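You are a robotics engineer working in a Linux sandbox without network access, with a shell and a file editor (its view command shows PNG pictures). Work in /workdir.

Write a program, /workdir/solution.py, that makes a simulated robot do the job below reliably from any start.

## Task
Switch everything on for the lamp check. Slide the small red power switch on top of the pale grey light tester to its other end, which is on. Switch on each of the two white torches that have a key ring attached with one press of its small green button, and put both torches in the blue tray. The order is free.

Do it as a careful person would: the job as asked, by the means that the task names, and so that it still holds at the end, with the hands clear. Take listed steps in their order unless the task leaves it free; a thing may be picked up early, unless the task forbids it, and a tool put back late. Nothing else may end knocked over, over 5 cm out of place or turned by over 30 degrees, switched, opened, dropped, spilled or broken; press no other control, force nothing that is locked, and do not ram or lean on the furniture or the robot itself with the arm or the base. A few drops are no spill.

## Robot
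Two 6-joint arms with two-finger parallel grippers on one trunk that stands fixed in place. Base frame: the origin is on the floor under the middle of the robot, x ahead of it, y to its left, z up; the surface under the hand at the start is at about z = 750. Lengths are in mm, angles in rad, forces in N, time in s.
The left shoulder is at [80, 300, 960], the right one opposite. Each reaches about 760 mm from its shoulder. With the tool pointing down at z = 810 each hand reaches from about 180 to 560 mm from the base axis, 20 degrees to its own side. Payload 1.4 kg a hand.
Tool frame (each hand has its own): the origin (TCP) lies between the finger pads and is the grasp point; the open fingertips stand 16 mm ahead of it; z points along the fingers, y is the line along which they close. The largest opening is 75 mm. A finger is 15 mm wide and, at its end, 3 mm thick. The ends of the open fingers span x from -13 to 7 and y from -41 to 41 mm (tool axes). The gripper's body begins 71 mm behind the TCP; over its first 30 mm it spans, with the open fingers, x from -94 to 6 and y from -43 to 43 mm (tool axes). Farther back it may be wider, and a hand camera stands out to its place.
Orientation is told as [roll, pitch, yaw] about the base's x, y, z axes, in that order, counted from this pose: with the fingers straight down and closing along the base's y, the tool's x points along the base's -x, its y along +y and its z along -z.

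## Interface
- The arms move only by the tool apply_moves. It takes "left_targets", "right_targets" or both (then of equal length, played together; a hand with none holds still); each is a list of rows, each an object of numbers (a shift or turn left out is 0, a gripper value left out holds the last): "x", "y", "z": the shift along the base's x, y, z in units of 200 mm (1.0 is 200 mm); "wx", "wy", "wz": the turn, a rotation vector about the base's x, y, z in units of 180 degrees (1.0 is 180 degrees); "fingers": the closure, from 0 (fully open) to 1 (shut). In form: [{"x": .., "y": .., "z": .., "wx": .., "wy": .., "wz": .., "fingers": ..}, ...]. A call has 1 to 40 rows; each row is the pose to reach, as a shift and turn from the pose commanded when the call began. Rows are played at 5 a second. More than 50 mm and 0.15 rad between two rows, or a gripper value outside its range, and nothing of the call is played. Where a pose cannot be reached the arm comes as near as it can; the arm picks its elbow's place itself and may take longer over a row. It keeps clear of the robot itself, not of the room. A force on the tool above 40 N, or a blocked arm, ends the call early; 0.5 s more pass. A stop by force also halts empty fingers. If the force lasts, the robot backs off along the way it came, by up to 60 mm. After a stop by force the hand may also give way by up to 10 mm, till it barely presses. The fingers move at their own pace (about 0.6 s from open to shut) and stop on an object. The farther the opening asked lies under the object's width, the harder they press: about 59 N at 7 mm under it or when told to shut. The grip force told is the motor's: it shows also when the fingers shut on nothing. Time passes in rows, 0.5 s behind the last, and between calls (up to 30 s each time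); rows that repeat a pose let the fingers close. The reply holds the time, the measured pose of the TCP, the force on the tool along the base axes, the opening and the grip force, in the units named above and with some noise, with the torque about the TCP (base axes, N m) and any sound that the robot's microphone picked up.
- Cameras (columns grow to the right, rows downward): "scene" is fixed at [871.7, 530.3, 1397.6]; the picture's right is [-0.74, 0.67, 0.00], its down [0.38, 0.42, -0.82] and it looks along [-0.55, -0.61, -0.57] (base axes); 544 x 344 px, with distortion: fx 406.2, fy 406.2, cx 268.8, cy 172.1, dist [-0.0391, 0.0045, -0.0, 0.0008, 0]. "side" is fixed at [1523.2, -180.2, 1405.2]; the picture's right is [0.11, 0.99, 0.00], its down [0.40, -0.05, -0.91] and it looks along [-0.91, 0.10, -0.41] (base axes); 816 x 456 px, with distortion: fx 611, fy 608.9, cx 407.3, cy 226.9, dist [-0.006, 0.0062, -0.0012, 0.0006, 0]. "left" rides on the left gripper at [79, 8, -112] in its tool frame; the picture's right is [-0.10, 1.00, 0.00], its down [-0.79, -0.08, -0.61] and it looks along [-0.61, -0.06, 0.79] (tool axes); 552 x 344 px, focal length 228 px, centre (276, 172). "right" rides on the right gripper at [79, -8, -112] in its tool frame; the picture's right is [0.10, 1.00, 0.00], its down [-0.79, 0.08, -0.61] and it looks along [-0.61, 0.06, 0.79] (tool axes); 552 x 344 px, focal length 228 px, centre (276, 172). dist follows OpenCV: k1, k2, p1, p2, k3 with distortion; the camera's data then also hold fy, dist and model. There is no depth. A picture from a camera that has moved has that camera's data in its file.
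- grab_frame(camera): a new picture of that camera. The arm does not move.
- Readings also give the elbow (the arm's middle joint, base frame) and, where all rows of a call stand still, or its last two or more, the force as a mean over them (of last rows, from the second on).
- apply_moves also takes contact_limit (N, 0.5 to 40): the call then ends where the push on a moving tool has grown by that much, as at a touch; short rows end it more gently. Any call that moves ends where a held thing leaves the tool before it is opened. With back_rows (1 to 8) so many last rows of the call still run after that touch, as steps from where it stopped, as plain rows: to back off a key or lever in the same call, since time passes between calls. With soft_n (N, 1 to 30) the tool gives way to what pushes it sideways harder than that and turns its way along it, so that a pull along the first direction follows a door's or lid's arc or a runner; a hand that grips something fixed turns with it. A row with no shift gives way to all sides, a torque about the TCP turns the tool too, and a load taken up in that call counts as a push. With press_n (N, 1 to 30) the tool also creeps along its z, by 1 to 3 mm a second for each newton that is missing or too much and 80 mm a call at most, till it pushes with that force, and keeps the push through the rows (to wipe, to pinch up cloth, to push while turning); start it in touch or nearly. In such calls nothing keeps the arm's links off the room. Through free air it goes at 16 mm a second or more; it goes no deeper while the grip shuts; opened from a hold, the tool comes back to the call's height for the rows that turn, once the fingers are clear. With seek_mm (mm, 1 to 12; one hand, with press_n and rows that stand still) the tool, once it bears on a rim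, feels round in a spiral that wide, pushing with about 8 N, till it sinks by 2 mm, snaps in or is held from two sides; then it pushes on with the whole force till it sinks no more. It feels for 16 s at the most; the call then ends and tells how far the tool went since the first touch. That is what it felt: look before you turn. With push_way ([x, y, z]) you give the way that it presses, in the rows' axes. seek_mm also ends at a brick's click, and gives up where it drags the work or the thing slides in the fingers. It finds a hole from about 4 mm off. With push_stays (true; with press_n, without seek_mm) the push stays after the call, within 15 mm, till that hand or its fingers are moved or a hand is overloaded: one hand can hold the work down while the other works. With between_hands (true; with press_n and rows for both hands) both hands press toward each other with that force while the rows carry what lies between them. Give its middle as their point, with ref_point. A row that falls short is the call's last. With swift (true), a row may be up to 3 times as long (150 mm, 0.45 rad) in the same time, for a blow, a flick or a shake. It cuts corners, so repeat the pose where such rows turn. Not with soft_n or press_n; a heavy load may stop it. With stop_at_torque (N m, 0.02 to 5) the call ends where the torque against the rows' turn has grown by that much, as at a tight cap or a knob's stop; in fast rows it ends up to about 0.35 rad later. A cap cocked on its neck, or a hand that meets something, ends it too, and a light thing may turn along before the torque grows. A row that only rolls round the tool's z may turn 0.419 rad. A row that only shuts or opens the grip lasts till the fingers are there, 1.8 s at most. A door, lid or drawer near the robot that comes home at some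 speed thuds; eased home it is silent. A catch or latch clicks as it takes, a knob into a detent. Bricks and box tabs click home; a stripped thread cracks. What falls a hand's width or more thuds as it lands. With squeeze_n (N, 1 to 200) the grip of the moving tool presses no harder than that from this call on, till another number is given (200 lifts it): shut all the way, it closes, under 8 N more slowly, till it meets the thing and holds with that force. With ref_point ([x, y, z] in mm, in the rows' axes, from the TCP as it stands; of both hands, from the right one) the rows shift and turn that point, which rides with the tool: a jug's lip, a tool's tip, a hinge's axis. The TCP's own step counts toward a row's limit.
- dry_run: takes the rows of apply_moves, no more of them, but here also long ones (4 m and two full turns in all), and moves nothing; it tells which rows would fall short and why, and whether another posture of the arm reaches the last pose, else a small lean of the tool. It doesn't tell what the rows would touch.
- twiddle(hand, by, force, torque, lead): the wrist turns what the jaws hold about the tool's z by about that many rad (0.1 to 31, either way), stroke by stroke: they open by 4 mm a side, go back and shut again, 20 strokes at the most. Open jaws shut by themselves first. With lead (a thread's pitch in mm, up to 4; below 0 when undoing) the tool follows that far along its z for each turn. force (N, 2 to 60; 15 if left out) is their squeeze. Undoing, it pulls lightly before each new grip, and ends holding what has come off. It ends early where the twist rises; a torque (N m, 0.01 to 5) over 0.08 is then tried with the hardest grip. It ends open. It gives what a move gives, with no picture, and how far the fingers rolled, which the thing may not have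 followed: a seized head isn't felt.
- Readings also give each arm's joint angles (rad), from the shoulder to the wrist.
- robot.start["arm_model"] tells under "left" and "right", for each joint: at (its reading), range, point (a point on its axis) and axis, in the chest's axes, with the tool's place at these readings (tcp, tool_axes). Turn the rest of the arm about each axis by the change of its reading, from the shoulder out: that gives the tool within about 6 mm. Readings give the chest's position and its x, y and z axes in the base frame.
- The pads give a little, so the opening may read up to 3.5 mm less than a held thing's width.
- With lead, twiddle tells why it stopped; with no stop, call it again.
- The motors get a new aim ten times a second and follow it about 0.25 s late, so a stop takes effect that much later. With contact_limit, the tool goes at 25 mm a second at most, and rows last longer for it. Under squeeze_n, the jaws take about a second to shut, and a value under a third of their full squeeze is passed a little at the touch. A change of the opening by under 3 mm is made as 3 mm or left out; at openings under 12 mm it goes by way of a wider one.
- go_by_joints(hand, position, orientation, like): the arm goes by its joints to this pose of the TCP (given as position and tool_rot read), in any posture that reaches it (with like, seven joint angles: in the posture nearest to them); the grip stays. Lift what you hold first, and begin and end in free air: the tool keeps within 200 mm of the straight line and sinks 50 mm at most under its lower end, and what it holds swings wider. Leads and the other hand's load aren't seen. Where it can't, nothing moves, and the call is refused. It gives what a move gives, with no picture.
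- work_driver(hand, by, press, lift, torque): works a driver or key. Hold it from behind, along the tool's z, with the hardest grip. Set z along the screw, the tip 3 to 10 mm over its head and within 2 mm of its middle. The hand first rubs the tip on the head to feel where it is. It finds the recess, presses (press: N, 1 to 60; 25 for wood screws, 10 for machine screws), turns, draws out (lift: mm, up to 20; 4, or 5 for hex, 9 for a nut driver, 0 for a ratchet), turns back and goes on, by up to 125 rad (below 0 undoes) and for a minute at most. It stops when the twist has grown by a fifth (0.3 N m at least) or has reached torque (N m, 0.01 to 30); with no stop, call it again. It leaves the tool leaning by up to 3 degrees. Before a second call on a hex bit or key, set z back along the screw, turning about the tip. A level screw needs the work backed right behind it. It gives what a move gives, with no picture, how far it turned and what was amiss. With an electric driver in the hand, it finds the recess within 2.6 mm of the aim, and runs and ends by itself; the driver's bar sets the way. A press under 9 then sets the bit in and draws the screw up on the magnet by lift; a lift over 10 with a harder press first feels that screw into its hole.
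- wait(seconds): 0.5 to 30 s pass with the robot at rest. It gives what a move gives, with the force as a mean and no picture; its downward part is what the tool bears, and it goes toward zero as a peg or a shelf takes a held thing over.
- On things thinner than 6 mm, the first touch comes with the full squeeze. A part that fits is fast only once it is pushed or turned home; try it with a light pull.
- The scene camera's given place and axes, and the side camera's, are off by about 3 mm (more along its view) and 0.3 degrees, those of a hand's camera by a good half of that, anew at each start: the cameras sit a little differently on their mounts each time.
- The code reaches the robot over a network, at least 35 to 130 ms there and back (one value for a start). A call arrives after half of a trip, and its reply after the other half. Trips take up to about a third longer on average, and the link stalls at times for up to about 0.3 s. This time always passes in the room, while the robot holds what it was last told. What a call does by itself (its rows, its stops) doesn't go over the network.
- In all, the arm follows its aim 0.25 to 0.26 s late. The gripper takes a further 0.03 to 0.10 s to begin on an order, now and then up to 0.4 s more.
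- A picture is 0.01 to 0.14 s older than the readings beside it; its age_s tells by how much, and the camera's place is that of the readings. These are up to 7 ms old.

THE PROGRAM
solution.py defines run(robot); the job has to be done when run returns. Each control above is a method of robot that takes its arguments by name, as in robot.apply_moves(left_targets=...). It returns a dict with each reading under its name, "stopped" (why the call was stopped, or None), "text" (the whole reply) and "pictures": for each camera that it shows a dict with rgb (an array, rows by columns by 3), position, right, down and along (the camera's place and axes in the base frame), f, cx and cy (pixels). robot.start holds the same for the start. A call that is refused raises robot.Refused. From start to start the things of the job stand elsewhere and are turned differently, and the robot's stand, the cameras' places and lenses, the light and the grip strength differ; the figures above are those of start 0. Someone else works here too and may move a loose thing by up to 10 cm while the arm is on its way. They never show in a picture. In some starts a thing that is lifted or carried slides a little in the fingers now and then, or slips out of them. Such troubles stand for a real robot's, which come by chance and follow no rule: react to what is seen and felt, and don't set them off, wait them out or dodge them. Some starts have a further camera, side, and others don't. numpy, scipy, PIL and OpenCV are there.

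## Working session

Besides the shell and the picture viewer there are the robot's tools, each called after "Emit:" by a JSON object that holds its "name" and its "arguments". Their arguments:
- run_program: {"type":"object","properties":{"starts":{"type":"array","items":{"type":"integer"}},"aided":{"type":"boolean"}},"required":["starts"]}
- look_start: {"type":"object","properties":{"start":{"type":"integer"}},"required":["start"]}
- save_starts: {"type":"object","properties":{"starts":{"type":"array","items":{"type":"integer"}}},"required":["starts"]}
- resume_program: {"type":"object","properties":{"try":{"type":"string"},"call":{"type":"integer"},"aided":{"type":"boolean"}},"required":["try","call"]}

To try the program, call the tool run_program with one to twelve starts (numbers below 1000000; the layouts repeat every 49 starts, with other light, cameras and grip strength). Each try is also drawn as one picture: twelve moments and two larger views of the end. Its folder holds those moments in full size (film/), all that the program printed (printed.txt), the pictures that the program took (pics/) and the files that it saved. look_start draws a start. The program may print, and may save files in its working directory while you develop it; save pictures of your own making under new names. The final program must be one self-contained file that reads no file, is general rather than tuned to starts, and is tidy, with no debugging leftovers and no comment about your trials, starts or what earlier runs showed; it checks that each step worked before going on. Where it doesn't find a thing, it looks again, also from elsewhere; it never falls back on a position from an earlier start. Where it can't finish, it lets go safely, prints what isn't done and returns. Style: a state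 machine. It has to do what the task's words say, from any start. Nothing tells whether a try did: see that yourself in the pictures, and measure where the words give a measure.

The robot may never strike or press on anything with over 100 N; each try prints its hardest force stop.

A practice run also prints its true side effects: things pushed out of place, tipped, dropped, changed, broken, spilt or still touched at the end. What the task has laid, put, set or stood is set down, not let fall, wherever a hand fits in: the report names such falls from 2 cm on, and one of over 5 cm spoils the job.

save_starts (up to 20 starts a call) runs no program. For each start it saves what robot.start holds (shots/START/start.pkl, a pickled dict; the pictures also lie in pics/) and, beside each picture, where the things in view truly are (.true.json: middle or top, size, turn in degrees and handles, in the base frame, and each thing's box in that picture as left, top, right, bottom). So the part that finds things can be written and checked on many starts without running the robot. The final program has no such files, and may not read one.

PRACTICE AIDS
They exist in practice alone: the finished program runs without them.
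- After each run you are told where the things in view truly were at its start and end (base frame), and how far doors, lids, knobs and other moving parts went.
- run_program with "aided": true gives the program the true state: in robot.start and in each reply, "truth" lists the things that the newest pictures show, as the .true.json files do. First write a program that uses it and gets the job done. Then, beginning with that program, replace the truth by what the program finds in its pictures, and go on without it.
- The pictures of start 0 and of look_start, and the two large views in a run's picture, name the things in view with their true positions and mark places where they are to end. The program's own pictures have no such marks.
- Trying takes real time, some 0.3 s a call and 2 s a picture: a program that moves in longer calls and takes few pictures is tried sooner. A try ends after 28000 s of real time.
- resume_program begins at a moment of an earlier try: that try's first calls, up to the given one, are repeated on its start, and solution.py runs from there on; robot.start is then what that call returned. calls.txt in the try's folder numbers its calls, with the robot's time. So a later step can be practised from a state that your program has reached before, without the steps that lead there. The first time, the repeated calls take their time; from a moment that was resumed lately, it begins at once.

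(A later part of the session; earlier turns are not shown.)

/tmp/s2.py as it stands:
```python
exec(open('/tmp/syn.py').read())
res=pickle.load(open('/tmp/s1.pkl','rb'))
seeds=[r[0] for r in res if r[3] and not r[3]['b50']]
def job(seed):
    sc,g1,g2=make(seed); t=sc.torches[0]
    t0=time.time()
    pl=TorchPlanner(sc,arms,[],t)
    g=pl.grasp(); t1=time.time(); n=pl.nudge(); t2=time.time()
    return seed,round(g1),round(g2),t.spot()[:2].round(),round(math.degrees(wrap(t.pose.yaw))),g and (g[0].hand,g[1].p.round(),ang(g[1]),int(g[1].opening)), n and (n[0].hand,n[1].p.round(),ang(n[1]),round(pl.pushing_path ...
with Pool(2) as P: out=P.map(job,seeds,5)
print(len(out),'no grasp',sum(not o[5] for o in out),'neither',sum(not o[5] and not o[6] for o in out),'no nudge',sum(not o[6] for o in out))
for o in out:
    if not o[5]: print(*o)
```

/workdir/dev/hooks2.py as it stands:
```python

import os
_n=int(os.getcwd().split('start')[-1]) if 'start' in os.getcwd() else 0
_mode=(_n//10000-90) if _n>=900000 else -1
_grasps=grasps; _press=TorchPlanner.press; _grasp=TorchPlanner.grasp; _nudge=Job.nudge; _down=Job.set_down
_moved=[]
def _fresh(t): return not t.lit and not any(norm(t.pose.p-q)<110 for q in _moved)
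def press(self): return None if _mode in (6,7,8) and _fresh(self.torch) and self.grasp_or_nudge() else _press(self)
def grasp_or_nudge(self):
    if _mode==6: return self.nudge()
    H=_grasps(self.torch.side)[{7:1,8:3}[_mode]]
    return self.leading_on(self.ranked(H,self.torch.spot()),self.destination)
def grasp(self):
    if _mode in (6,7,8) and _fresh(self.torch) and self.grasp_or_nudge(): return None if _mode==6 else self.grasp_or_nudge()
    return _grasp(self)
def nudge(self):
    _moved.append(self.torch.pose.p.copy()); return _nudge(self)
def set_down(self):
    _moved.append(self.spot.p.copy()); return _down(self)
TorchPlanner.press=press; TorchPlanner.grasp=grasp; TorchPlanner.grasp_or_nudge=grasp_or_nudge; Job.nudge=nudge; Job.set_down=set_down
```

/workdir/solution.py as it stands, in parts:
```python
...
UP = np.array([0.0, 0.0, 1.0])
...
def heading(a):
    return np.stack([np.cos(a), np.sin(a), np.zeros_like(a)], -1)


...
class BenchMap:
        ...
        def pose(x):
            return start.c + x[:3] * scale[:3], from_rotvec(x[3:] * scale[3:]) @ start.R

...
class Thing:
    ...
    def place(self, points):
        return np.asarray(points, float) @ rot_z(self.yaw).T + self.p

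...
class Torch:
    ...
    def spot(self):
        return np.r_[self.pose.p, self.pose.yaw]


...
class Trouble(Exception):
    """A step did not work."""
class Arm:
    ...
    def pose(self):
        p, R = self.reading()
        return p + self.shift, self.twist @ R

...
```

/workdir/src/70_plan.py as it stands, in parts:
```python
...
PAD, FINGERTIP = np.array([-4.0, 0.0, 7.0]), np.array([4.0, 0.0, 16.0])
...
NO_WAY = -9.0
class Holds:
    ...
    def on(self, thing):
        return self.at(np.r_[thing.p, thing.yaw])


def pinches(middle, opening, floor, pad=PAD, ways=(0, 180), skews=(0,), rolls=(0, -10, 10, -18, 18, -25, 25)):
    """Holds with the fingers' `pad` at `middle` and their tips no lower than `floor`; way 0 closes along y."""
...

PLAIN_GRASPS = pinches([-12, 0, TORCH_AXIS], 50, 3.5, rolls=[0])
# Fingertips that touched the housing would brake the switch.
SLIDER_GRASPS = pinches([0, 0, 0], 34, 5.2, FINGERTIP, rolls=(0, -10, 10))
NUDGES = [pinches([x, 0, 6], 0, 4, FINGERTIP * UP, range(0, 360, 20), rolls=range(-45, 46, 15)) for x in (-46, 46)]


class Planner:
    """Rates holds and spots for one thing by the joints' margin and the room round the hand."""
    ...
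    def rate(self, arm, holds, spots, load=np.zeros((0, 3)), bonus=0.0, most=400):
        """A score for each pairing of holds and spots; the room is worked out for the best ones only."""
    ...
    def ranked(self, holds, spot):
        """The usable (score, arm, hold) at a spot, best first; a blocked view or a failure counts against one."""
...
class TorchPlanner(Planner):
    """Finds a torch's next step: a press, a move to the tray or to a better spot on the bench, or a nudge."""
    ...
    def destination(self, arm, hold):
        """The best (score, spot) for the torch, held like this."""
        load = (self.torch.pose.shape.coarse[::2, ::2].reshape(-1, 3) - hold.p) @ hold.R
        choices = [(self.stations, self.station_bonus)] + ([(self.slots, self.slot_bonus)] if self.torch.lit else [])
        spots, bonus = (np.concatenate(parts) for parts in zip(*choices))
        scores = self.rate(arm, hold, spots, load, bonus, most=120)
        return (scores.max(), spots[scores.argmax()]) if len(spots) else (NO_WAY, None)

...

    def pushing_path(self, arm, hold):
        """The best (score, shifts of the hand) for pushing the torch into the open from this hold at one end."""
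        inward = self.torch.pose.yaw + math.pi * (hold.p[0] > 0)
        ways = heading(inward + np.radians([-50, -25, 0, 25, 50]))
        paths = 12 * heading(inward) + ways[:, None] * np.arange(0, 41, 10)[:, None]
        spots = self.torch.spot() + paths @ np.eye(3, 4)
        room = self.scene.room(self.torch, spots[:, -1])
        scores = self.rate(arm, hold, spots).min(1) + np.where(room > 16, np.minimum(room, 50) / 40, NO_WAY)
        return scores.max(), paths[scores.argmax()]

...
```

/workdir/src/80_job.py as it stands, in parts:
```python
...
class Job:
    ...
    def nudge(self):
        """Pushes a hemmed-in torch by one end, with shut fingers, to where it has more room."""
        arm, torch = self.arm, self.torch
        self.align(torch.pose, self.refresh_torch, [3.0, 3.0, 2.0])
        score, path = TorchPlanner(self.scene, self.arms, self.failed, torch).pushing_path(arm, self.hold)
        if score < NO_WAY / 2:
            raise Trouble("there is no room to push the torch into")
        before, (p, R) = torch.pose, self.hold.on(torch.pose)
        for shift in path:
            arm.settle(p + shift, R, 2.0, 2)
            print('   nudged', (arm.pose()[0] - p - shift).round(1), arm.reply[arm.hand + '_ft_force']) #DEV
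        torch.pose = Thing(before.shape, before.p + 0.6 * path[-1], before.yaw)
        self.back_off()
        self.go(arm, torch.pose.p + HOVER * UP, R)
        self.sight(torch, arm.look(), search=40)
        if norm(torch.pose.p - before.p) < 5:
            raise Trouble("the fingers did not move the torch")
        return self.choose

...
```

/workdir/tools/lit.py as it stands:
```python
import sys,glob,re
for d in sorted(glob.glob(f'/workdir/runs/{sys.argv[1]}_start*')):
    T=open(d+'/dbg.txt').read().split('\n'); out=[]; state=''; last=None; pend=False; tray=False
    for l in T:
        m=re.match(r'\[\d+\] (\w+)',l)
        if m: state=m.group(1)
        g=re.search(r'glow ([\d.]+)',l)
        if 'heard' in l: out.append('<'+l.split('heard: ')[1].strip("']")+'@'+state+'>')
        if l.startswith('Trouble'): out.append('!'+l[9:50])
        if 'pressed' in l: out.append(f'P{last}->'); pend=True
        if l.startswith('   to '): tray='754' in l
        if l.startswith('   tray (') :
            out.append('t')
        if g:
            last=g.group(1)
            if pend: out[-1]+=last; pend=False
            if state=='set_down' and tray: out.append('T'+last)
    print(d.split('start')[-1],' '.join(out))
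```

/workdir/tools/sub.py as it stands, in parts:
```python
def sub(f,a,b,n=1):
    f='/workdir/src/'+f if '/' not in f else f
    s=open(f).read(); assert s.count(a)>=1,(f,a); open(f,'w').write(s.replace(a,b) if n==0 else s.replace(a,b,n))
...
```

Emit:
{"name": "run_program", "arguments": {"starts": [960043,960044,960029,960024,970004,970010,980003,980017]}}

```text
start 960043: the program ran to its end; ended at 522 s after 364 calls; force stops 0; side effects: none; picture: runs/035_start960043/film.png
truly, at the start (base frame, mm): tester power slider middle [547.0, 221.0, 817.0], slid to 0.0 (shut 0.0, open 10.0); torch middle [457.0, 0.0, 762.0], turned -179.0 degrees; blue parts tray middle [442.0, -129.0, 770.0], turned -162.0 degrees; torch middle [621.0, 120.0, 762.0], turned -146.0 degrees; light tester middle [490.0, 250.0, 781.0], turned -90.0 degrees; press ram middle [690.0, 470.0, 910.0], slid to -0.0 (shut 0.0, open 52.0); press lever middle [639.0, 512.0, 1002.0], turned to -0.0 degrees (shut 0.0, open 100.0); mating upper half middle [674.0, 137.0, 757.0], turned 44.0 degrees; index card middle [610.0, -570.0, 751.0], turned 90.0 degrees; lower shell middle [685.0, 99.0, 757.0], turned 67.0 degrees; hair tie middle [767.0, -362.0, 811.0], turned 90.0 degrees; microfibre cloth middle [398.0, -663.0, 753.0], its own corners [[506.0, -765.0, 753.0], [501.0, -561.0, 753.0], [295.0, -565.0, 753.0], [300.0, -769.0, 754.0]], 100% lying open; tuck box lid middle [770.0, -370.0, 804.0], turned to -0.0 degrees (shut 0.0, open 150.0); tuck box middle [767.0, -370.0, 777.0], turned 90.0 degrees; light module middle [684.0, 39.0, 757.0], turned -131.0 degrees; screw jar middle [560.0, 660.0, 780.0], turned 90.0 degrees
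truly, at the end (base frame, mm): tester power slider middle [557.0, 221.0, 817.0], slid to 10.0 (shut 0.0, open 10.0); torch button middle [437.0, -85.0, 768.0], slid to -0.0 (shut 0.0, open 1.0); torch middle [431.0, -96.0, 766.0], turned 123.0 degrees; blue parts tray middle [442.0, -129.0, 770.0], turned -162.0 degrees; torch middle [453.0, -166.0, 766.0], turned -56.0 degrees; light tester middle [490.0, 250.0, 781.0], turned -90.0 degrees; press ram middle [690.0, 470.0, 910.0], slid to -0.0 (shut 0.0, open 52.0); press lever middle [639.0, 512.0, 1002.0], turned to -0.0 degrees (shut 0.0, open 100.0); mating upper half middle [685.0, 135.0, 757.0], turned 56.0 degrees; index card middle [610.0, -570.0, 751.0], turned 90.0 degrees; lower shell middle [686.0, 96.0, 757.0], turned 48.0 degrees; hair tie middle [767.0, -362.0, 811.0], turned 90.0 degrees; microfibre cloth middle [398.0, -663.0, 753.0], its own corners [[506.0, -765.0, 753.0], [501.0, -561.0, 753.0], [295.0, -565.0, 753.0], [300.0, -769.0, 754.0]], 100% lying open; tuck box lid middle [770.0, -370.0, 804.0], turned to -0.0 degrees (shut 0.0, open 150.0); tuck box middle [767.0, -370.0, 777.0], turned 90.0 degrees; light module middle [684.0, 39.0, 757.0], turned -131.0 degrees
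truly, parts that move: tester power slider slides from 0 (shut) to 10 (open) mm: 0 at the start, 0 to 10 on the way, 10 at the end; press ram slides from 0 (shut) to 52 (open) mm: -0 at the start, -0 to -0 on the way, -0 at the end; press lever turns from 0 (shut) to 100 (open) degrees: -0 at the start, -0 to -0 on the way, -0 at the end; tuck box lid turns from 0 (shut) to 150 (open) degrees: -0 at the start, -0 to -0 on the way, -0 at the end; torch button slides from 0 (shut) to 1 (open) mm: -0 at the start, -0 to 0.6 on the way, -0 at the end; screwdriver direction slider slides from 0 (shut) to 7 (open) mm: 0 at the start, 0 to 0 on the way, 0 at the end
Done.

start 960044: the program ran to its end; ended at 391 s after 285 calls; force stops 0; side effects: none; picture: runs/035_start960044/film.png
truly, at the start (base frame, mm): tester power slider middle [547.0, 221.0, 817.0], slid to 0.0 (shut 0.0, open 10.0); torch middle [423.0, 138.0, 762.0], turned -31.0 degrees; blue parts tray middle [387.0, -234.0, 770.0], turned -63.0 degrees; torch middle [573.0, 188.0, 762.0], turned 3.0 degrees; light tester middle [490.0, 250.0, 781.0], turned -90.0 degrees; press ram middle [690.0, 470.0, 910.0], slid to -0.0 (shut 0.0, open 52.0); mating upper half middle [670.0, 138.0, 757.0], turned 41.0 degrees; press lever middle [639.0, 512.0, 1002.0], turned to -0.0 degrees (shut 0.0, open 100.0); index card middle [610.0, -570.0, 751.0], turned 90.0 degrees; lower shell middle [685.0, 99.0, 757.0], turned 71.0 degrees; hair tie middle [767.0, -362.0, 811.0], turned 90.0 degrees; microfibre cloth middle [398.0, -663.0, 753.0], its own corners [[506.0, -765.0, 753.0], [501.0, -561.0, 753.0], [295.0, -565.0, 753.0], [300.0, -769.0, 754.0]], 100% lying open; tuck box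 lid middle [770.0, -370.0, 804.0], turned to -0.0 degrees (shut 0.0, open 150.0); tuck box middle [767.0, -370.0, 777.0], turned 90.0 degrees; light module middle [684.0, 39.0, 757.0], turned -131.0 degrees; mating upper half middle [749.0, 135.0, 755.0], turned 161.0 degrees
truly, at the end (base frame, mm): tester power slider middle [557.0, 221.0, 817.0], slid to 10.0 (shut 0.0, open 10.0); torch middle [424.0, -212.0, 766.0], turned 26.0 degrees; blue parts tray middle [391.0, -232.0, 770.0], turned -63.0 degrees; torch middle [365.0, -266.0, 766.0], turned -64.0 degrees; light tester middle [490.0, 250.0, 781.0], turned -90.0 degrees; mating upper half middle [670.0, 138.0, 757.0], turned 41.0 degrees; press ram middle [690.0, 470.0, 910.0], slid to -0.0 (shut 0.0, open 52.0); press lever middle [639.0, 512.0, 1002.0], turned to -0.0 degrees (shut 0.0, open 100.0); lower shell middle [685.0, 99.0, 757.0], turned 71.0 degrees; index card middle [610.0, -570.0, 751.0], turned 90.0 degrees; hair tie middle [767.0, -362.0, 811.0], turned 90.0 degrees; microfibre cloth middle [398.0, -663.0, 753.0], its own corners [[506.0, -765.0, 753.0], [501.0, -561.0, 753.0], [295.0, -565.0, 753.0], [300.0, -769.0, 754.0]], 100% lying open; tuck box lid middle [770.0, -370.0, 804.0], turned to -0.0 degrees (shut 0.0, open 150.0); tuck box middle [767.0, -370.0, 777.0], turned 90.0 degrees; light module middle [684.0, 39.0, 757.0], turned -131.0 degrees; mating upper half middle [749.0, 135.0, 755.0], turned 161.0 degrees
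truly, parts that move: tester power slider slides from 0 (shut) to 10 (open) mm: 0 at the start, 0 to 10 on the way, 10 at the end; press ram slides from 0 (shut) to 52 (open) mm: -0 at the start, -0 to -0 on the way, -0 at the end; press lever turns from 0 (shut) to 100 (open) degrees: -0 at the start, -0 to -0 on the way, -0 at the end; tuck box lid turns from 0 (shut) to 150 (open) degrees: -0 at the start, -0 to -0 on the way, -0 at the end; torch button slides from 0 (shut) to 1 (open) mm: -0 at the start, -0 to -0 on the way, -0 at the end; screwdriver direction slider slides from 0 (shut) to 7 (open) mm: 0 at the start, 0 to 0 on the way, 0 at the end
Done.

start 960029: the program ran to its end; ended at 449 s after 324 calls; force stops 0; side effects: none; picture: runs/035_start960029/film.png
truly, at the start (base frame, mm): tester power slider middle [597.0, 271.0, 817.0], slid to 0.0 (shut 0.0, open 10.0); torch middle [508.0, 104.0, 762.0], turned -79.0 degrees; blue parts tray middle [418.0, -97.0, 770.0], turned 170.0 degrees; torch middle [649.0, 215.0, 762.0], turned 64.0 degrees; light tester middle [540.0, 300.0, 781.0], turned -90.0 degrees; microfibre cloth middle [448.0, -613.0, 753.0], its own corners [[556.0, -715.0, 753.0], [551.0, -511.0, 753.0], [345.0, -515.0, 753.0], [350.0, -719.0, 754.0]], 100% lying open; mating upper half middle [720.0, 188.0, 757.0], turned 41.0 degrees; index card middle [660.0, -520.0, 751.0], turned 90.0 degrees; lower shell middle [735.0, 149.0, 757.0], turned 71.0 degrees; press ram middle [740.0, 520.0, 910.0], slid to -0.0 (shut 0.0, open 52.0); press lever middle [689.0, 562.0, 1002.0], turned to -0.0 degrees (shut 0.0, open 100.0); light module middle [734.0, 89.0, 757.0], turned -131.0 degrees; hair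 tie middle [817.0, -312.0, 811.0], turned 90.0 degrees; tuck box lid middle [820.0, -320.0, 804.0], turned to -0.0 degrees (shut 0.0, open 150.0); mating upper half middle [780.0, 143.0, 757.0], turned -166.0 degrees; tuck box middle [817.0, -320.0, 777.0], turned 90.0 degrees
truly, at the end (base frame, mm): tester power slider middle [607.0, 271.0, 817.0], slid to 10.0 (shut 0.0, open 10.0); torch middle [411.0, -135.0, 766.0], turned -56.0 degrees; blue parts tray middle [421.0, -99.0, 770.0], turned 169.0 degrees; torch middle [448.0, -68.0, 766.0], turned 51.0 degrees; light tester middle [540.0, 300.0, 781.0], turned -90.0 degrees; microfibre cloth middle [448.0, -613.0, 753.0], its own corners [[556.0, -715.0, 753.0], [551.0, -511.0, 753.0], [345.0, -515.0, 753.0], [350.0, -719.0, 754.0]], 100% lying open; mating upper half middle [720.0, 188.0, 757.0], turned 41.0 degrees; index card middle [660.0, -520.0, 751.0], turned 90.0 degrees; lower shell middle [735.0, 149.0, 757.0], turned 71.0 degrees; press ram middle [740.0, 520.0, 910.0], slid to -0.0 (shut 0.0, open 52.0); press lever middle [689.0, 562.0, 1002.0], turned to -0.0 degrees (shut 0.0, open 100.0); light module middle [734.0, 89.0, 757.0], turned -131.0 degrees; hair tie middle [817.0, -312.0, 811.0], turned 90.0 degrees; tuck box lid middle [820.0, -320.0, 804.0], turned to -0.0 degrees (shut 0.0, open 150.0); mating upper half middle [780.0, 143.0, 757.0], turned -166.0 degrees; mating upper half middle [799.0, 185.0, 755.0], turned 161.0 degrees
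truly, parts that move: tester power slider slides from 0 (shut) to 10 (open) mm: 0 at the start, 0 to 10 on the way, 10 at the end; press ram slides from 0 (shut) to 52 (open) mm: -0 at the start, -0 to -0 on the way, -0 at the end; press lever turns from 0 (shut) to 100 (open) degrees: -0 at the start, -0 to -0 on the way, -0 at the end; tuck box lid turns from 0 (shut) to 150 (open) degrees: -0 at the start, -0 to -0 on the way, -0 at the end; torch button slides from 0 (shut) to 1 (open) mm: -0 at the start, -0 to -0 on the way, -0 at the end
Trouble: the torch is not where it was
Done.

start 960024: the program ran to its end; ended at 437 s after 307 calls; force stops 0; side effects: none; picture: runs/035_start960024/film.png
truly, at the start (base frame, mm): tester power slider middle [547.0, 221.0, 817.0], slid to 0.0 (shut 0.0, open 10.0); torch middle [529.0, 4.0, 762.0], turned -91.0 degrees; blue parts tray middle [403.0, -192.0, 770.0], turned -38.0 degrees; torch middle [594.0, -140.0, 762.0], turned -172.0 degrees; light tester middle [490.0, 250.0, 781.0], turned -90.0 degrees; press ram middle [690.0, 470.0, 910.0], slid to -0.0 (shut 0.0, open 52.0); press lever middle [639.0, 512.0, 1002.0], turned to -0.0 degrees (shut 0.0, open 100.0); mating upper half middle [670.0, 138.0, 757.0], turned 41.0 degrees; index card middle [610.0, -570.0, 751.0], turned 90.0 degrees; lower shell middle [685.0, 99.0, 757.0], turned 71.0 degrees; hair tie middle [767.0, -362.0, 811.0], turned 90.0 degrees; microfibre cloth middle [398.0, -663.0, 753.0], its own corners [[506.0, -765.0, 753.0], [501.0, -561.0, 753.0], [295.0, -565.0, 753.0], [300.0, -769.0, 754.0]], 100% lying open; tuck box lid middle [770.0, -370.0, 804.0], turned to -0.0 degrees (shut 0.0, open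 150.0); tuck box middle [767.0, -370.0, 777.0], turned 90.0 degrees; screw jar middle [560.0, 660.0, 780.0], turned 90.0 degrees; light module middle [684.0, 39.0, 757.0], turned -131.0 degrees
truly, at the end (base frame, mm): tester power slider middle [557.0, 221.0, 817.0], slid to 10.0 (shut 0.0, open 10.0); torch middle [465.0, -197.0, 766.0], turned 115.0 degrees; blue parts tray middle [446.0, -223.0, 770.0], turned -38.0 degrees; torch middle [407.0, -238.0, 766.0], turned 172.0 degrees; light tester middle [490.0, 250.0, 781.0], turned -90.0 degrees; press ram middle [690.0, 470.0, 910.0], slid to -0.0 (shut 0.0, open 52.0); press lever middle [639.0, 512.0, 1002.0], turned to -0.0 degrees (shut 0.0, open 100.0); mating upper half middle [670.0, 138.0, 757.0], turned 41.0 degrees; index card middle [610.0, -570.0, 751.0], turned 90.0 degrees; lower shell middle [685.0, 99.0, 757.0], turned 71.0 degrees; hair tie middle [767.0, -362.0, 811.0], turned 90.0 degrees; microfibre cloth middle [398.0, -663.0, 753.0], its own corners [[506.0, -765.0, 753.0], [501.0, -561.0, 753.0], [295.0, -565.0, 753.0], [300.0, -769.0, 754.0]], 100% lying open; tuck box lid middle [770.0, -370.0, 804.0], turned to -0.0 degrees (shut 0.0, open 150.0); tuck box middle [767.0, -370.0, 777.0], turned 90.0 degrees; light module middle [684.0, 39.0, 757.0], turned -131.0 degrees; mating upper half middle [749.0, 135.0, 755.0], turned 161.0 degrees
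truly, parts that move: tester power slider slides from 0 (shut) to 10 (open) mm: 0 at the start, 0 to 10 on the way, 10 at the end; press ram slides from 0 (shut) to 52 (open) mm: -0 at the start, -0 to -0 on the way, -0 at the end; press lever turns from 0 (shut) to 100 (open) degrees: -0 at the start, -0 to -0 on the way, -0 at the end; tuck box lid turns from 0 (shut) to 150 (open) degrees: -0 at the start, -0 to -0 on the way, -0 at the end; torch button slides from 0 (shut) to 1 (open) mm: -0 at the start, -0 to -0 on the way, -0 at the end
Done.

start 970004: the program ran to its end; ended at 355 s after 242 calls; force stops 0; side effects: none; picture: runs/035_start970004/film.png
truly, at the start (base frame, mm): tester power slider middle [547.0, 221.0, 817.0], slid to 0.0 (shut 0.0, open 10.0); torch middle [423.0, 75.0, 762.0], turned 155.0 degrees; blue parts tray middle [383.0, -273.0, 770.0], turned 144.0 degrees; torch middle [644.0, 36.0, 762.0], turned -42.0 degrees; light tester middle [490.0, 250.0, 781.0], turned -90.0 degrees; press ram middle [690.0, 470.0, 910.0], slid to -0.0 (shut 0.0, open 52.0); mating upper half middle [670.0, 138.0, 757.0], turned 41.0 degrees; press lever middle [639.0, 512.0, 1002.0], turned to -0.0 degrees (shut 0.0, open 100.0); index card middle [610.0, -570.0, 751.0], turned 90.0 degrees; lower shell middle [685.0, 99.0, 757.0], turned 71.0 degrees; hair tie middle [767.0, -362.0, 811.0], turned 90.0 degrees; microfibre cloth middle [398.0, -663.0, 753.0], its own corners [[506.0, -765.0, 753.0], [501.0, -561.0, 753.0], [295.0, -565.0, 753.0], [300.0, -769.0, 754.0]], 100% lying open; tuck box lid middle [770.0, -370.0, 804.0], turned to -0.0 degrees (shut 0.0, open 150.0); tuck box middle [767.0, -370.0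, 777.0], turned 90.0 degrees; light module middle [685.0, 40.0, 757.0], turned -132.0 degrees; mating upper half middle [749.0, 135.0, 755.0], turned 161.0 degrees
truly, at the end (base frame, mm): tester power slider middle [557.0, 221.0, 817.0], slid to 10.0 (shut 0.0, open 10.0); torch middle [403.0, -244.0, 766.0], turned 99.0 degrees; blue parts tray middle [383.0, -273.0, 770.0], turned 144.0 degrees; torch middle [358.0, -301.0, 766.0], turned -48.0 degrees; light tester middle [490.0, 250.0, 781.0], turned -90.0 degrees; mating upper half middle [670.0, 138.0, 757.0], turned 41.0 degrees; press ram middle [690.0, 470.0, 910.0], slid to -0.0 (shut 0.0, open 52.0); press lever middle [639.0, 512.0, 1002.0], turned to -0.0 degrees (shut 0.0, open 100.0); lower shell middle [685.0, 99.0, 757.0], turned 71.0 degrees; index card middle [610.0, -570.0, 751.0], turned 90.0 degrees; hair tie middle [767.0, -362.0, 811.0], turned 90.0 degrees; microfibre cloth middle [398.0, -663.0, 753.0], its own corners [[506.0, -765.0, 753.0], [501.0, -561.0, 753.0], [295.0, -565.0, 753.0], [300.0, -769.0, 754.0]], 100% lying open; tuck box lid middle [770.0, -370.0, 804.0], turned to -0.0 degrees (shut 0.0, open 150.0); tuck box middle [767.0, -370.0, 777.0], turned 90.0 degrees; light module middle [687.0, 41.0, 757.0], turned -131.0 degrees; mating upper half middle [749.0, 135.0, 755.0], turned 161.0 degrees
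truly, parts that move: tester power slider slides from 0 (shut) to 10 (open) mm: 0 at the start, 0 to 10 on the way, 10 at the end; press ram slides from 0 (shut) to 52 (open) mm: -0 at the start, -0 to -0 on the way, -0 at the end; press lever turns from 0 (shut) to 100 (open) degrees: -0 at the start, -0 to -0 on the way, -0 at the end; tuck box lid turns from 0 (shut) to 150 (open) degrees: -0 at the start, -0 to -0 on the way, -0 at the end; torch button slides from 0 (shut) to 1 (open) mm: -0 at the start, -0 to -0 on the way, -0 at the end
Done.

start 970010: the program ran to its end; ended at 358 s after 264 calls; force stops 0; side effects: none; picture: runs/035_start970010/film.png
truly, at the start (base frame, mm): tester power slider middle [597.0, 271.0, 817.0], slid to 0.0 (shut 0.0, open 10.0); torch middle [459.0, 136.0, 762.0], turned 95.0 degrees; blue parts tray middle [560.0, -134.0, 770.0], turned -120.0 degrees; torch middle [606.0, 153.0, 762.0], turned 114.0 degrees; light tester middle [540.0, 300.0, 781.0], turned -90.0 degrees; microfibre cloth middle [448.0, -613.0, 753.0], its own corners [[556.0, -715.0, 753.0], [551.0, -511.0, 753.0], [345.0, -515.0, 753.0], [350.0, -719.0, 754.0]], 100% lying open; mating upper half middle [720.0, 188.0, 757.0], turned 41.0 degrees; index card middle [660.0, -520.0, 751.0], turned 90.0 degrees; lower shell middle [735.0, 149.0, 757.0], turned 71.0 degrees; press ram middle [740.0, 520.0, 910.0], slid to -0.0 (shut 0.0, open 52.0); press lever middle [689.0, 562.0, 1002.0], turned to -0.0 degrees (shut 0.0, open 100.0); light module middle [734.0, 89.0, 757.0], turned -131.0 degrees; hair tie middle [817.0, -312.0, 811.0], turned 90.0 degrees; tuck box lid middle [820.0, -320.0, 804.0], turned to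 -0.0 degrees (shut 0.0, open 150.0); mating upper half middle [780.0, 143.0, 757.0], turned -166.0 degrees; tuck box middle [817.0, -320.0, 777.0], turned 90.0 degrees
truly, at the end (base frame, mm): tester power slider middle [607.0, 271.0, 817.0], slid to 10.0 (shut 0.0, open 10.0); torch middle [530.0, -121.0, 767.0], turned 60.0 degrees; blue parts tray middle [560.0, -134.0, 770.0], turned -120.0 degrees; torch middle [593.0, -153.0, 766.0], turned -29.0 degrees; light tester middle [540.0, 300.0, 781.0], turned -90.0 degrees; microfibre cloth middle [448.0, -613.0, 753.0], its own corners [[556.0, -715.0, 753.0], [551.0, -511.0, 753.0], [345.0, -515.0, 753.0], [350.0, -719.0, 754.0]], 100% lying open; mating upper half middle [720.0, 188.0, 757.0], turned 41.0 degrees; index card middle [660.0, -520.0, 751.0], turned 90.0 degrees; lower shell middle [735.0, 149.0, 757.0], turned 71.0 degrees; press ram middle [740.0, 520.0, 910.0], slid to -0.0 (shut 0.0, open 52.0); press lever middle [689.0, 562.0, 1002.0], turned to -0.0 degrees (shut 0.0, open 100.0); light module middle [734.0, 89.0, 757.0], turned -131.0 degrees; hair tie middle [817.0, -312.0, 811.0], turned 90.0 degrees; mating upper half middle [780.0, 143.0, 757.0], turned -166.0 degrees; tuck box lid middle [820.0, -320.0, 804.0], turned to -0.0 degrees (shut 0.0, open 150.0); mating upper half middle [799.0, 185.0, 755.0], turned 161.0 degrees
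truly, parts that move: tester power slider slides from 0 (shut) to 10 (open) mm: 0 at the start, 0 to 10 on the way, 10 at the end; press ram slides from 0 (shut) to 52 (open) mm: -0 at the start, -0 to -0 on the way, -0 at the end; press lever turns from 0 (shut) to 100 (open) degrees: -0 at the start, -0 to -0 on the way, -0 at the end; tuck box lid turns from 0 (shut) to 150 (open) degrees: -0 at the start, -0 to -0 on the way, -0 at the end; torch button slides from 0 (shut) to 1 (open) mm: -0 at the start, -0 to -0 on the way, -0 at the end
Done.

start 980003: the program ran to its end; ended at 361 s after 255 calls; force stops 0; side effects: none; picture: runs/035_start980003/film.png
truly, at the start (base frame, mm): tester power slider middle [547.0, 271.0, 817.0], slid to 0.0 (shut 0.0, open 10.0); torch middle [465.0, 28.0, 762.0], turned -134.0 degrees; blue parts tray middle [498.0, -249.0, 770.0], turned 102.0 degrees; torch middle [588.0, 14.0, 762.0], turned -130.0 degrees; light tester middle [490.0, 300.0, 781.0], turned -90.0 degrees; mating upper half middle [670.0, 188.0, 757.0], turned 41.0 degrees; index card middle [610.0, -520.0, 751.0], turned 90.0 degrees; microfibre cloth middle [398.0, -613.0, 753.0], its own corners [[506.0, -715.0, 753.0], [501.0, -511.0, 753.0], [295.0, -515.0, 753.0], [300.0, -719.0, 754.0]], 100% lying open; lower shell middle [685.0, 149.0, 757.0], turned 71.0 degrees; press ram middle [690.0, 520.0, 910.0], slid to -0.0 (shut 0.0, open 52.0); hair tie middle [767.0, -312.0, 811.0], turned 90.0 degrees; light module middle [684.0, 89.0, 757.0], turned -131.0 degrees; press lever middle [639.0, 562.0, 1002.0], turned to -0.0 degrees (shut 0.0, open 100.0); tuck box lid middle [770.0, -320.0, 804.0], turned to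 -0.0 degrees (shut 0.0, open 150.0); tuck box middle [767.0, -320.0, 777.0], turned 90.0 degrees; mating upper half middle [730.0, 143.0, 757.0], turned -166.0 degrees
truly, at the end (base frame, mm): tester power slider middle [557.0, 271.0, 817.0], slid to 10.0 (shut 0.0, open 10.0); torch middle [462.0, -255.0, 767.0], turned 102.0 degrees; blue parts tray middle [498.0, -249.0, 770.0], turned 102.0 degrees; torch middle [533.0, -242.0, 766.0], turned -168.0 degrees; light tester middle [490.0, 300.0, 781.0], turned -90.0 degrees; mating upper half middle [670.0, 188.0, 757.0], turned 41.0 degrees; index card middle [610.0, -520.0, 751.0], turned 90.0 degrees; microfibre cloth middle [398.0, -613.0, 753.0], its own corners [[506.0, -715.0, 753.0], [501.0, -511.0, 753.0], [295.0, -515.0, 753.0], [300.0, -719.0, 754.0]], 100% lying open; lower shell middle [685.0, 149.0, 757.0], turned 71.0 degrees; press ram middle [690.0, 520.0, 910.0], slid to -0.0 (shut 0.0, open 52.0); hair tie middle [767.0, -312.0, 811.0], turned 90.0 degrees; light module middle [684.0, 89.0, 757.0], turned -131.0 degrees; press lever middle [639.0, 562.0, 1002.0], turned to -0.0 degrees (shut 0.0, open 100.0); tuck box lid middle [770.0, -320.0, 804.0], turned to -0.0 degrees (shut 0.0, open 150.0); mating upper half middle [730.0, 143.0, 757.0], turned -166.0 degrees; tuck box middle [767.0, -320.0, 777.0], turned 90.0 degrees
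truly, parts that move: tester power slider slides from 0 (shut) to 10 (open) mm: 0 at the start, 0 to 10 on the way, 10 at the end; press ram slides from 0 (shut) to 52 (open) mm: -0 at the start, -0 to -0 on the way, -0 at the end; press lever turns from 0 (shut) to 100 (open) degrees: -0 at the start, -0 to -0 on the way, -0 at the end; tuck box lid turns from 0 (shut) to 150 (open) degrees: -0 at the start, -0 to -0 on the way, -0 at the end; torch button slides from 0 (shut) to 1 (open) mm: -0 at the start, -0 to 0.4 on the way, -0 at the end
Done.

start 980017: the program ran to its end; ended at 360 s after 238 calls; force stops 0; side effects: none; picture: runs/035_start980017/film.png
truly, at the start (base frame, mm): tester power slider middle [547.0, 221.0, 817.0], slid to 0.0 (shut 0.0, open 10.0); torch middle [459.0, 50.0, 762.0], turned -165.0 degrees; blue parts tray middle [427.0, -326.0, 770.0], turned -142.0 degrees; torch middle [599.0, 150.0, 762.0], turned -66.0 degrees; light tester middle [490.0, 250.0, 781.0], turned -90.0 degrees; press ram middle [690.0, 470.0, 910.0], slid to -0.0 (shut 0.0, open 52.0); press lever middle [639.0, 512.0, 1002.0], turned to -0.0 degrees (shut 0.0, open 100.0); mating upper half middle [670.0, 138.0, 757.0], turned 41.0 degrees; index card middle [610.0, -570.0, 751.0], turned 90.0 degrees; lower shell middle [685.0, 99.0, 757.0], turned 71.0 degrees; hair tie middle [767.0, -362.0, 811.0], turned 90.0 degrees; tuck box lid middle [770.0, -370.0, 804.0], turned to -0.0 degrees (shut 0.0, open 150.0); microfibre cloth middle [398.0, -663.0, 753.0], its own corners [[506.0, -765.0, 753.0], [501.0, -561.0, 753.0], [295.0, -565.0, 753.0], [300.0, -769.0, 754.0]], 100% lying open; tuck box middle [767.0, -370.0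, 777.0], turned 90.0 degrees; screw jar middle [560.0, 660.0, 780.0], turned 90.0 degrees; light module middle [684.0, 39.0, 757.0], turned -131.0 degrees
truly, at the end (base frame, mm): tester power slider middle [557.0, 221.0, 817.0], slid to 10.0 (shut 0.0, open 10.0); torch middle [447.0, -356.0, 766.0], turned -113.0 degrees; blue parts tray middle [427.0, -326.0, 770.0], turned -142.0 degrees; torch middle [402.0, -298.0, 766.0], turned 120.0 degrees; light tester middle [490.0, 250.0, 781.0], turned -90.0 degrees; press ram middle [690.0, 470.0, 910.0], slid to -0.0 (shut 0.0, open 52.0); press lever middle [639.0, 512.0, 1002.0], turned to -0.0 degrees (shut 0.0, open 100.0); mating upper half middle [670.0, 138.0, 757.0], turned 41.0 degrees; index card middle [610.0, -570.0, 751.0], turned 90.0 degrees; lower shell middle [685.0, 99.0, 757.0], turned 71.0 degrees; hair tie middle [767.0, -362.0, 811.0], turned 90.0 degrees; microfibre cloth middle [398.0, -663.0, 753.0], its own corners [[506.0, -765.0, 753.0], [501.0, -561.0, 753.0], [295.0, -565.0, 753.0], [300.0, -769.0, 754.0]], 100% lying open; tuck box lid middle [770.0, -370.0, 804.0], turned to -0.0 degrees (shut 0.0, open 150.0); tuck box middle [767.0, -370.0, 777.0], turned 90.0 degrees; screw jar middle [560.0, 660.0, 780.0], turned 90.0 degrees; light module middle [684.0, 39.0, 757.0], turned -131.0 degrees
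truly, parts that move: tester power slider slides from 0 (shut) to 10 (open) mm: 0 at the start, 0 to 10 on the way, 10 at the end; press ram slides from 0 (shut) to 52 (open) mm: -0 at the start, -0 to -0 on the way, -0 at the end; press lever turns from 0 (shut) to 100 (open) degrees: -0 at the start, -0 to -0 on the way, -0 at the end; tuck box lid turns from 0 (shut) to 150 (open) degrees: -0 at the start, -0 to -0 on the way, -0 at the end; torch button slides from 0 (shut) to 1 (open) mm: -0 at the start, -0 to -0 on the way, -0 at the end; screwdriver direction slider slides from 0 (shut) to 7 (open) mm: 0 at the start, 0 to 0 on the way, 0 at the end
Done.
```

```bash
cd /workdir; python tools/lit.py 035; for s in 960043 960044 960029 960024; do echo == $s; grep -B3 -A12 '\] nudge' runs/035_start$s/dbg.txt | grep -v 'watch\|cand' | cut -c1-130; done
```

```text
960024 <click@press> P1.18->2.79 t T1.12 <click@press> P1.24->2.79 t T1.27
960029 P1.31->1.29 <click@press> P1.3->2.55 t T1.72 !the torch is not where it was <click@press> P1.25->2.74 t T1.05
960043 <click@press> P1.41->2.59 t T1.15 <click@press> P1.43->2.72 t T1.83
960044 P1.39->2.68 t T0.96 <click@press> P1.25->2.63 t T1.58
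970004 <click@press> P1.57->2.97 t T1.13 <click@press> P1.3->2.86 t T1.69
970010 <click@press> P1.36->3.16 t T2.61 P1.38->2.97 t T1.36
980003 <click@press> P1.53->2.76 t T1.16 P1.27->2.86 t T1.27
980017 <click@press> P1.56->2.99 t T1.22 <click@press> P1.61->2.99 t T1.43
== 960043
   plan nudge left [100.   0.  27.] ease 0.3
   sight [457.5  -0.7 750. ] -179.2 fit 0.84 contrast 0.79 ring 0.92 slot -0.12 glow 0.99 True 52
[88] nudge
   sight [457.5  -0.7 750. ] -179.2 fit 0.84 contrast 0.69 ring 0.89 slot -0.46 glow 0.93 True 56
   sight [457.5  -0.7 750. ] -179.2 fit 0.84 contrast 0.64 ring 0.79 slot -0.57 glow 0.91 True 61
   miss [-0.8 -1.3 -0.2] [ 0.  -0.1  0.2]
   nudged [0.2 0.2 1. ] [0.4, -0.8, -0.7]
   nudged [-0.5 -2.1  2. ] [-0.2, -0.1, 0.2]
   nudged [-1.6 -0.   0.1] [0.1, -1.2, 0.1]
   nudged [ 1.5 -2.2  1.4] [-0.2, -0.2, 0.6]
   nudged [ 0.  -1.5  0.5] [1.5, -1.0, 0.3]
   sight [472.4   0.5 750. ] 177.5 fit 0.86 contrast 0.77 ring 0.9 slot 0.06 glow 0.94 True 79
[120] choose
--
   plan nudge left [160.   0.  33.] ease 0.3
   sight [622.2 120.6 750. ] -145.7 fit 0.81 contrast 0.44 ring 0.86 slot 0.07 glow 1.01 True 176
[240] nudge
   sight [622.2 120.6 750. ] -145.7 fit 0.81 contrast 0.45 ring 0.75 slot -0.42 glow 0.8 True 181
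   sight [622.2 120.6 750. ] -145.7 fit 0.81 contrast 0.4 ring 0.78 slot -0.74 glow 0.84 True 188
   miss [ 1.6  0.8 -2.5] [-0.2  0.2 -0. ]
   sight [622.2 120.6 750. ] -145.7 fit 0.81 contrast 0.39 ring 0.81 slot -0.76 glow 0.84 True 194
   miss [ 0.5  0.7 -0.2] [-0.1  0.  -0.1]
   nudged [ 0.5 -0.1  0.7] [-0.5, -0.6, -0.1]
   nudged [-1.1  2.6 -2.8] [0.6, -0.9, 0.2]
   nudged [-2.4  0.1 -2.6] [0.7, -1.6, -1.1]
   nudged [-1.   2.9 -3. ] [-0.2, -0.9, 0.0]
   nudged [-2.3  1.7 -3.1] [1.4, -1.1, 0.7]
   sight [633.2 123.8 750. ] -163.7 fit 0.89 contrast 0.57 ring 0.52 slot 0.16 glow 0.97 False 213
[283] choose
== 960044
   plan nudge left [-80.   0.  10.] ease 0.3
   sight [422.7 138.7 750. ] -31.1 fit 0.98 contrast 0.81 ring 0.84 slot 0.26 glow 1.19 True 53
[90] nudge
   sight [422.6 138.9 750. ] -31.6 fit 0.99 contrast 0.81 ring 0.69 slot 0.27 glow 1.04 True 57
   sight [422.7 138.7 750. ] -32.0 fit 0.85 contrast 0.79 ring 0.99 slot 0.27 glow 0.98 True 64
   miss [ 1.4 -0.6  0.8] [-0.1 -0.1  0.2]
   nudged [0.4 0.6 0.5] [0.2, 0.5, 1.5]
   nudged [-0.5  1.5  0.3] [-0.9, 0.3, -0.6]
   nudged [0.1 1.  0.4] [-0.3, 0.0, 0.6]
   nudged [ 0.7 -0.3  0.7] [0.6, 0.3, 0.1]
   nudged [-0.1  0.8  0.3] [-0.4, -0.3, -0.2]
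   sight [436.6 129.9 750. ] -7.7 fit 0.99 contrast 0.71 ring 0.99 slot 0.31 glow 1.14 True 79
[120] choose
--
   plan nudge left [-0.  0. 27.] ease 0.3
   sight [572.5 188.6 750. ] 2.9 fit 0.89 contrast 0.48 ring 0.96 slot 0.29 glow 0.97 True 144
[207] nudge
   sight [572.5 188.6 750. ] 2.9 fit 0.89 contrast 0.0 ring 0.91 slot 0.08 glow 1.03 True 148
   sight [572.5 188.6 750. ] 2.9 fit 0.89 contrast 0.0 ring 0.98 slot 0.36 glow 0.93 True 155
   miss [-2.5 -0.1 -2.6] [-0.1  0.4 -0.1]
   sight [572.5 188.6 750. ] 2.9 fit 0.89 contrast 0.0 ring 0.91 slot 0.35 glow 0.89 True 161
   miss [ 0.1 -0.6 -0.6] [-0.1 -0.1 -0. ]
   nudged [ 0.  -1.7 -0.5] [0.8, -0.2, 0.6]
   nudged [-0.4  1.7  0.6] [1.5, -0.2, 0.8]
   nudged [-0.1  0.8  2. ] [0.3, -0.5, 0.2]
   nudged [1.1 1.1 1.8] [0.7, 0.0, 0.0]
   nudged [-0.4  2.1 -1.3] [-0.1, -0.1, 1.0]
   sight [585.  188.2 750. ] 4.2 fit 0.84 contrast 0.46 ring 0.06 slot 0.25 glow 0.97 True 177
[245] choose
== 960029
   plan nudge left [80.  0. 10.] ease 0.3
   sight [507.9 104.4 750. ] -78.6 fit 0.94 contrast 0.67 ring 0.98 slot 0.18 glow 1.03 True 50
[89] nudge
   sight [508.  104.4 750. ] -78.8 fit 0.84 contrast 0.58 ring 0.87 slot 0.2 glow 0.96 True 54
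   sight [508.2 104.3 750. ] -79.4 fit 0.59 contrast 0.58 ring 0.95 slot 0.12 glow 0.91 True 58
   miss [ 1.6 -1.2 -0.1] [ 0.  -0.2  0.4]
   nudged [ 1.8 -0.1  1.5] [-1.9, 0.6, 0.3]
   nudged [ 0.8  1.5 -1.7] [-0.9, 0.8, -0.8]
   nudged [-1.5  1.1 -2.9] [1.2, -1.9, -0.4]
   nudged [-0.6  1.1 -2.6] [-1.8, 0.0, -0.6]
   nudged [-1.7  0.6 -2.4] [-0.9, 0.3, -1.2]
   sight [514.   91.7 750. ] -16.5 fit 0.98 contrast 0.8 ring 0.82 slot 0.31 glow 1.1 True 76
[121] choose
--
   plan nudge left [-60.  -0.  38.] ease 0.3
   sight [647.7 215.2 750. ] 63.9 fit 0.73 contrast 0.57 ring 1.0 slot 0.2 glow 1.0 True 163
[227] nudge
   sight [647.7 215.2 750. ] 63.9 fit 0.73 contrast 0.48 ring 0.82 slot 0.3 glow 0.83 True 167
   sight [647.7 215.2 750. ] 63.9 fit 0.73 contrast 0.47 ring 0.09 slot 0.31 glow 0.87 True 174
   miss [-0.4  1.  -2. ] [ 0.1  0.2 -0. ]
   sight [647.7 215.2 750. ] 63.9 fit 0.73 contrast 0.47 ring 0.14 slot 0.31 glow 0.98 True 180
   miss [ 0.4  0.1 -0.9] [0.  0.1 0. ]
   nudged [ 0.5 -0.9  3.2] [0.9, -0.1, 0.8]
   nudged [ 0.2 -0.1  1.2] [1.9, -0.9, -0.6]
   nudged [ 0.1 -1.1  0.8] [1.4, -0.6, 0.1]
   nudged [ 2.2 -2.8  4.6] [-4.2, 0.8, 0.5]
   nudged [ 0.8 -1.1  4. ] [2.0, -1.1, -0.2]
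Trouble: the torch is not where it was
[269] recover
== 960024
   plan nudge left [60.  0. 27.] ease 0.3
   sight [529.3   2.9 750. ] -90.9 fit 0.76 contrast 0.61 ring 0.78 slot 0.13 glow 1.01 True 54
[93] nudge
   sight [529.3   2.9 750. ] -90.9 fit 0.76 contrast 0.54 ring 0.8 slot 0.0 glow 0.83 True 58
   sight [529.3   2.9 750. ] -90.9 fit 0.76 contrast 0.42 ring 0.79 slot -0.22 glow 0.87 True 65
   miss [-1.1 -2.  -0.3] [0.3 0.2 0. ]
   nudged [-0.8 -0.1 -1. ] [1.6, -0.8, -0.5]
   nudged [-1.   1.  -2.8] [-1.5, 0.4, 0.0]
   nudged [-3.2 -0.5 -2.1] [1.8, -1.3, -1.0]
   nudged [-0.8  0.6 -2.9] [0.7, 0.8, 0.2]
   nudged [-0.9 -1.7 -0.7] [1.4, -0.4, -1.2]
   sight [520.9 -21.1 750. ] -45.0 fit 0.99 contrast 0.48 ring 0.96 slot 0.38 glow 0.94 True 84
[130] choose
--
   plan nudge right [120.  15.  33.] ease 0.3
   sight [ 594.6 -141.8  750. ] -171.8 fit 0.95 contrast 0.63 ring 1.0 slot -0.01 glow 0.96 True 176
[255] nudge
   sight [ 594.6 -141.8  750. ] -171.8 fit 0.95 contrast 0.42 ring 0.92 slot -0.35 glow 1.32 True 180
   sight [ 594.6 -141.8  750. ] -171.8 fit 0.95 contrast 0.29 ring 0.88 slot -0.33 glow 1.39 False 187
   miss [ 2.5 -0.4 -1.1] [-0.   0.5 -0. ]
   nudged [-0.7  1.3  1.8] [1.6, 0.4, -1.4]
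   nudged [-0.5  0.9  2.6] [-0.9, -0.2, 0.4]
   nudged [ 0.3  0.1 -0.3] [-1.0, 1.2, 0.1]
   nudged [0.1 1.1 2. ] [0.9, 0.4, 0.1]
   nudged [-0.5  0.9  1. ] [-0.8, 0.0, 0.2]
   sight [ 610. -140.  750.] -150.3 fit 0.93 contrast 0.58 ring 0.2 slot 0.12 glow 0.98 True 202
[287] choose
```

```bash
cd /workdir; python - <<'P'
import sys; sys.path.insert(0,'tools')
from sub import *
f='src/70_plan.py'
sub(f,'''NUDGES = [pinches([x, 0, 6], 0, 4, FINGERTIP * UP, range(0, 360, 20), rolls=range(-45, 46, 15)) for x in (-46, 46)]
''','''NUDGES = {(x, y): pinches([x, y, 6], 0, 4, FINGERTIP * UP, range(0, 360, 20), rolls=range(-45, 46, 15))
          for x in (-46, 46) for y in (-7, 0, 7)}
''')
sub(f,'''PLAIN_GRASPS =''','''def stroke(torch, hold):
    """The hand's shifts for pushing a torch along its length from a hold at one end."""
    return np.arange(12, 61, 12)[:, None] * heading(torch.yaw + math.pi * (hold.p[0] > 0))


PLAIN_GRASPS =''')
s=open(f).read(); i=s.index('    def pushing_path(self')
s=s[:i]+'''    def grasp(self):
        """The arm and hold that lead on best."""
        for holds in grasps(self.torch.side):
            options = self.ranked(holds, self.torch.spot())
            options = [option for arm in self.arms for option in [o for o in options if o[1] is arm][:14]]
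            totals = [score + self.destination(arm, hold)[0] for score, arm, hold in options]
            if options and max(totals) > NO_WAY / 2:
                return options[np.argmax(totals)][1:]
        return None

    def nudge(self):
        """The arm and hold for pushing a hemmed-in torch into the open; pushed off centre, it swerves."""
        torch, options = self.torch, []
        beside = Planner(self.scene, self.arms, self.failed, None)
        for (x, y), holds in NUDGES.items():
            room = min(self.scene.room(torch, torch.pose.place([-x, -2 * y, 0])), 50)
            for score, arm, hold in beside.ranked(holds, torch.spot())[:20] if room > 12 else []:
                along = self.rate(arm, hold, torch.spot() + stroke(torch.pose, hold) @ np.eye(3, 4)).min()
                options += [(score + along + room / 25, arm, hold)] * int(along > NO_WAY)
        return max(options, key=lambda option: option[0])[1:] if options else None


'''
open(f,'w').write(s)
f='src/80_job.py'
sub(f,'''        score, path = TorchPlanner(self.scene, self.arms, self.failed, torch).pushing_path(arm, self.hold)
        if score < NO_WAY / 2:
            raise Trouble("there is no room to push the torch into")
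        before, (p, R) = torch.pose, self.hold.on(torch.pose)
        for shift in path:
''','''        before, (p, R) = torch.pose, self.hold.on(torch.pose)
        for shift in stroke(before, self.hold):
''')
sub(f,'before.p + 0.6 * path[-1], before.yaw','before.p + 0.6 * shift, before.yaw')
f='dev/hooks2.py'
s=open(f).read()
s+='''
if _mode==9:
    grasps=lambda side: _grasps(side)[:1]
'''
open(f,'w').write(s)
P
sed -i 's/round(pl.pushing_path(\*n)\[0\],2),t.pose.local(t.pose.p+pl.pushing_path(\*n)\[1\]\[-1\]).round())/)/' /tmp/s2.py; python /tmp/s2.py | cut -c1-160; cat src/*.py dev/hooks2.py dev/main.py > solution.py; python -c "
print([[n for n in range(990000,990100) if n%49==l] for l in (35,36)])"
```

```text
86 no grasp 29 neither 15 no nudge 31
4 180 15 [580.  -6.] -71 None ('left', array([-56.,  -7.,  19.]), array([-0.,  0., 38.])) 0.2 0.1
179 185 18 [656.  -1.] -17 None ('left', array([-56.,   6.,  17.]), array([ 80., -45., -15.])) 0.1 0.1
216 303 2 [ 540. -129.] 37 None ('right', array([-48.,  16.,  19.]), array([-80.,   0.,  33.])) 0.2 0.1
217 7 218 [610. 182.] 1 None ('left', array([-54.,  -3.,  19.]), array([20.,  0., 33.])) 0.2 0.1
249 6 174 [652. 183.] 5 None None 0.2 0.0
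330 237 4 [599. -67.] 64 None None 0.2 0.1
392 283 7 [ 576. -104.] -136 None None 0.2 0.1
438 27 235 [687. 173.] -169 None None 0.2 0.0
706 7 325 [676. 176.] -73 None ('left', array([ 44., -19.,  17.]), array([20., 45., 20.])) 0.2 0.0
1169 167 5 [649.   3.] 56 None None 0.2 0.0
1246 283 4 [613. -94.] 171 None None 0.2 0.1
1248 255 32 [646. -71.] -18 None ('left', array([-58.,   3.,  16.]), array([ 40., -45.,  27.])) 0.2 0.1
1266 284 2 [ 543. -111.] 90 None None 0.2 0.1
1304 19 196 [678. 167.] -99 None ('left', array([ 50., -11.,  17.]), array([80., 30., 38.])) 0.2 0.1
1649 37 218 [688. 148.] -86 None ('left', array([46., -5., 17.]), array([-20.,  45., -15.])) 0.2 0.1
1786 2 170 [616. 186.] 170 None ('left', array([53.,  5., 19.]), array([100.,  30., -15.])) 0.2 0.1
2003 261 24 [685. -90.] 73 None None 0.2 0.0
2048 286 6 [ 682. -111.] 44 None None 0.2 0.0
2272 274 25 [674. -94.] -134 None None 0.2 0.0
2380 268 0 [583. -96.] 83 None None 0.2 0.1
2388 182 5 [434.   1.] -24 None ('left', array([44., 17., 19.]), array([-80.,   0.,  38.])) 0.2 0.2
2423 16 307 [685. 198.] 87 None None 0.2 0.1
2474 214 10 [316. -43.] 76 None ('left', array([-43.,  -0.,  22.]), array([180.,   0.,  10.])) 0.2 0.2
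2496 267 8 [579. -86.] -30 None ('right', array([-56.,   7.,  19.]), array([-0.,  0., 38.])) 0.2 0.1
2519 215 5 [645. -39.] 137 None None 0.2 0.1
2520 327 8 [ 598. -139.] -173 None ('right', array([ 54., -10.,  19.]), array([160.,   0.,  33.])) 0.2 0.1
2578 6 361 [686. 209.] -53 None None 0.2 0.0
2583 274 18 [606. -95.] 150 None None 0.2 0.1
2607 34 419 [687. 155.] -98 None ('left', array([50., -4., 17.]), array([  0.,  45., -15.])) 0.2 0.0
[[990031, 990080], [990032, 990081]]
```

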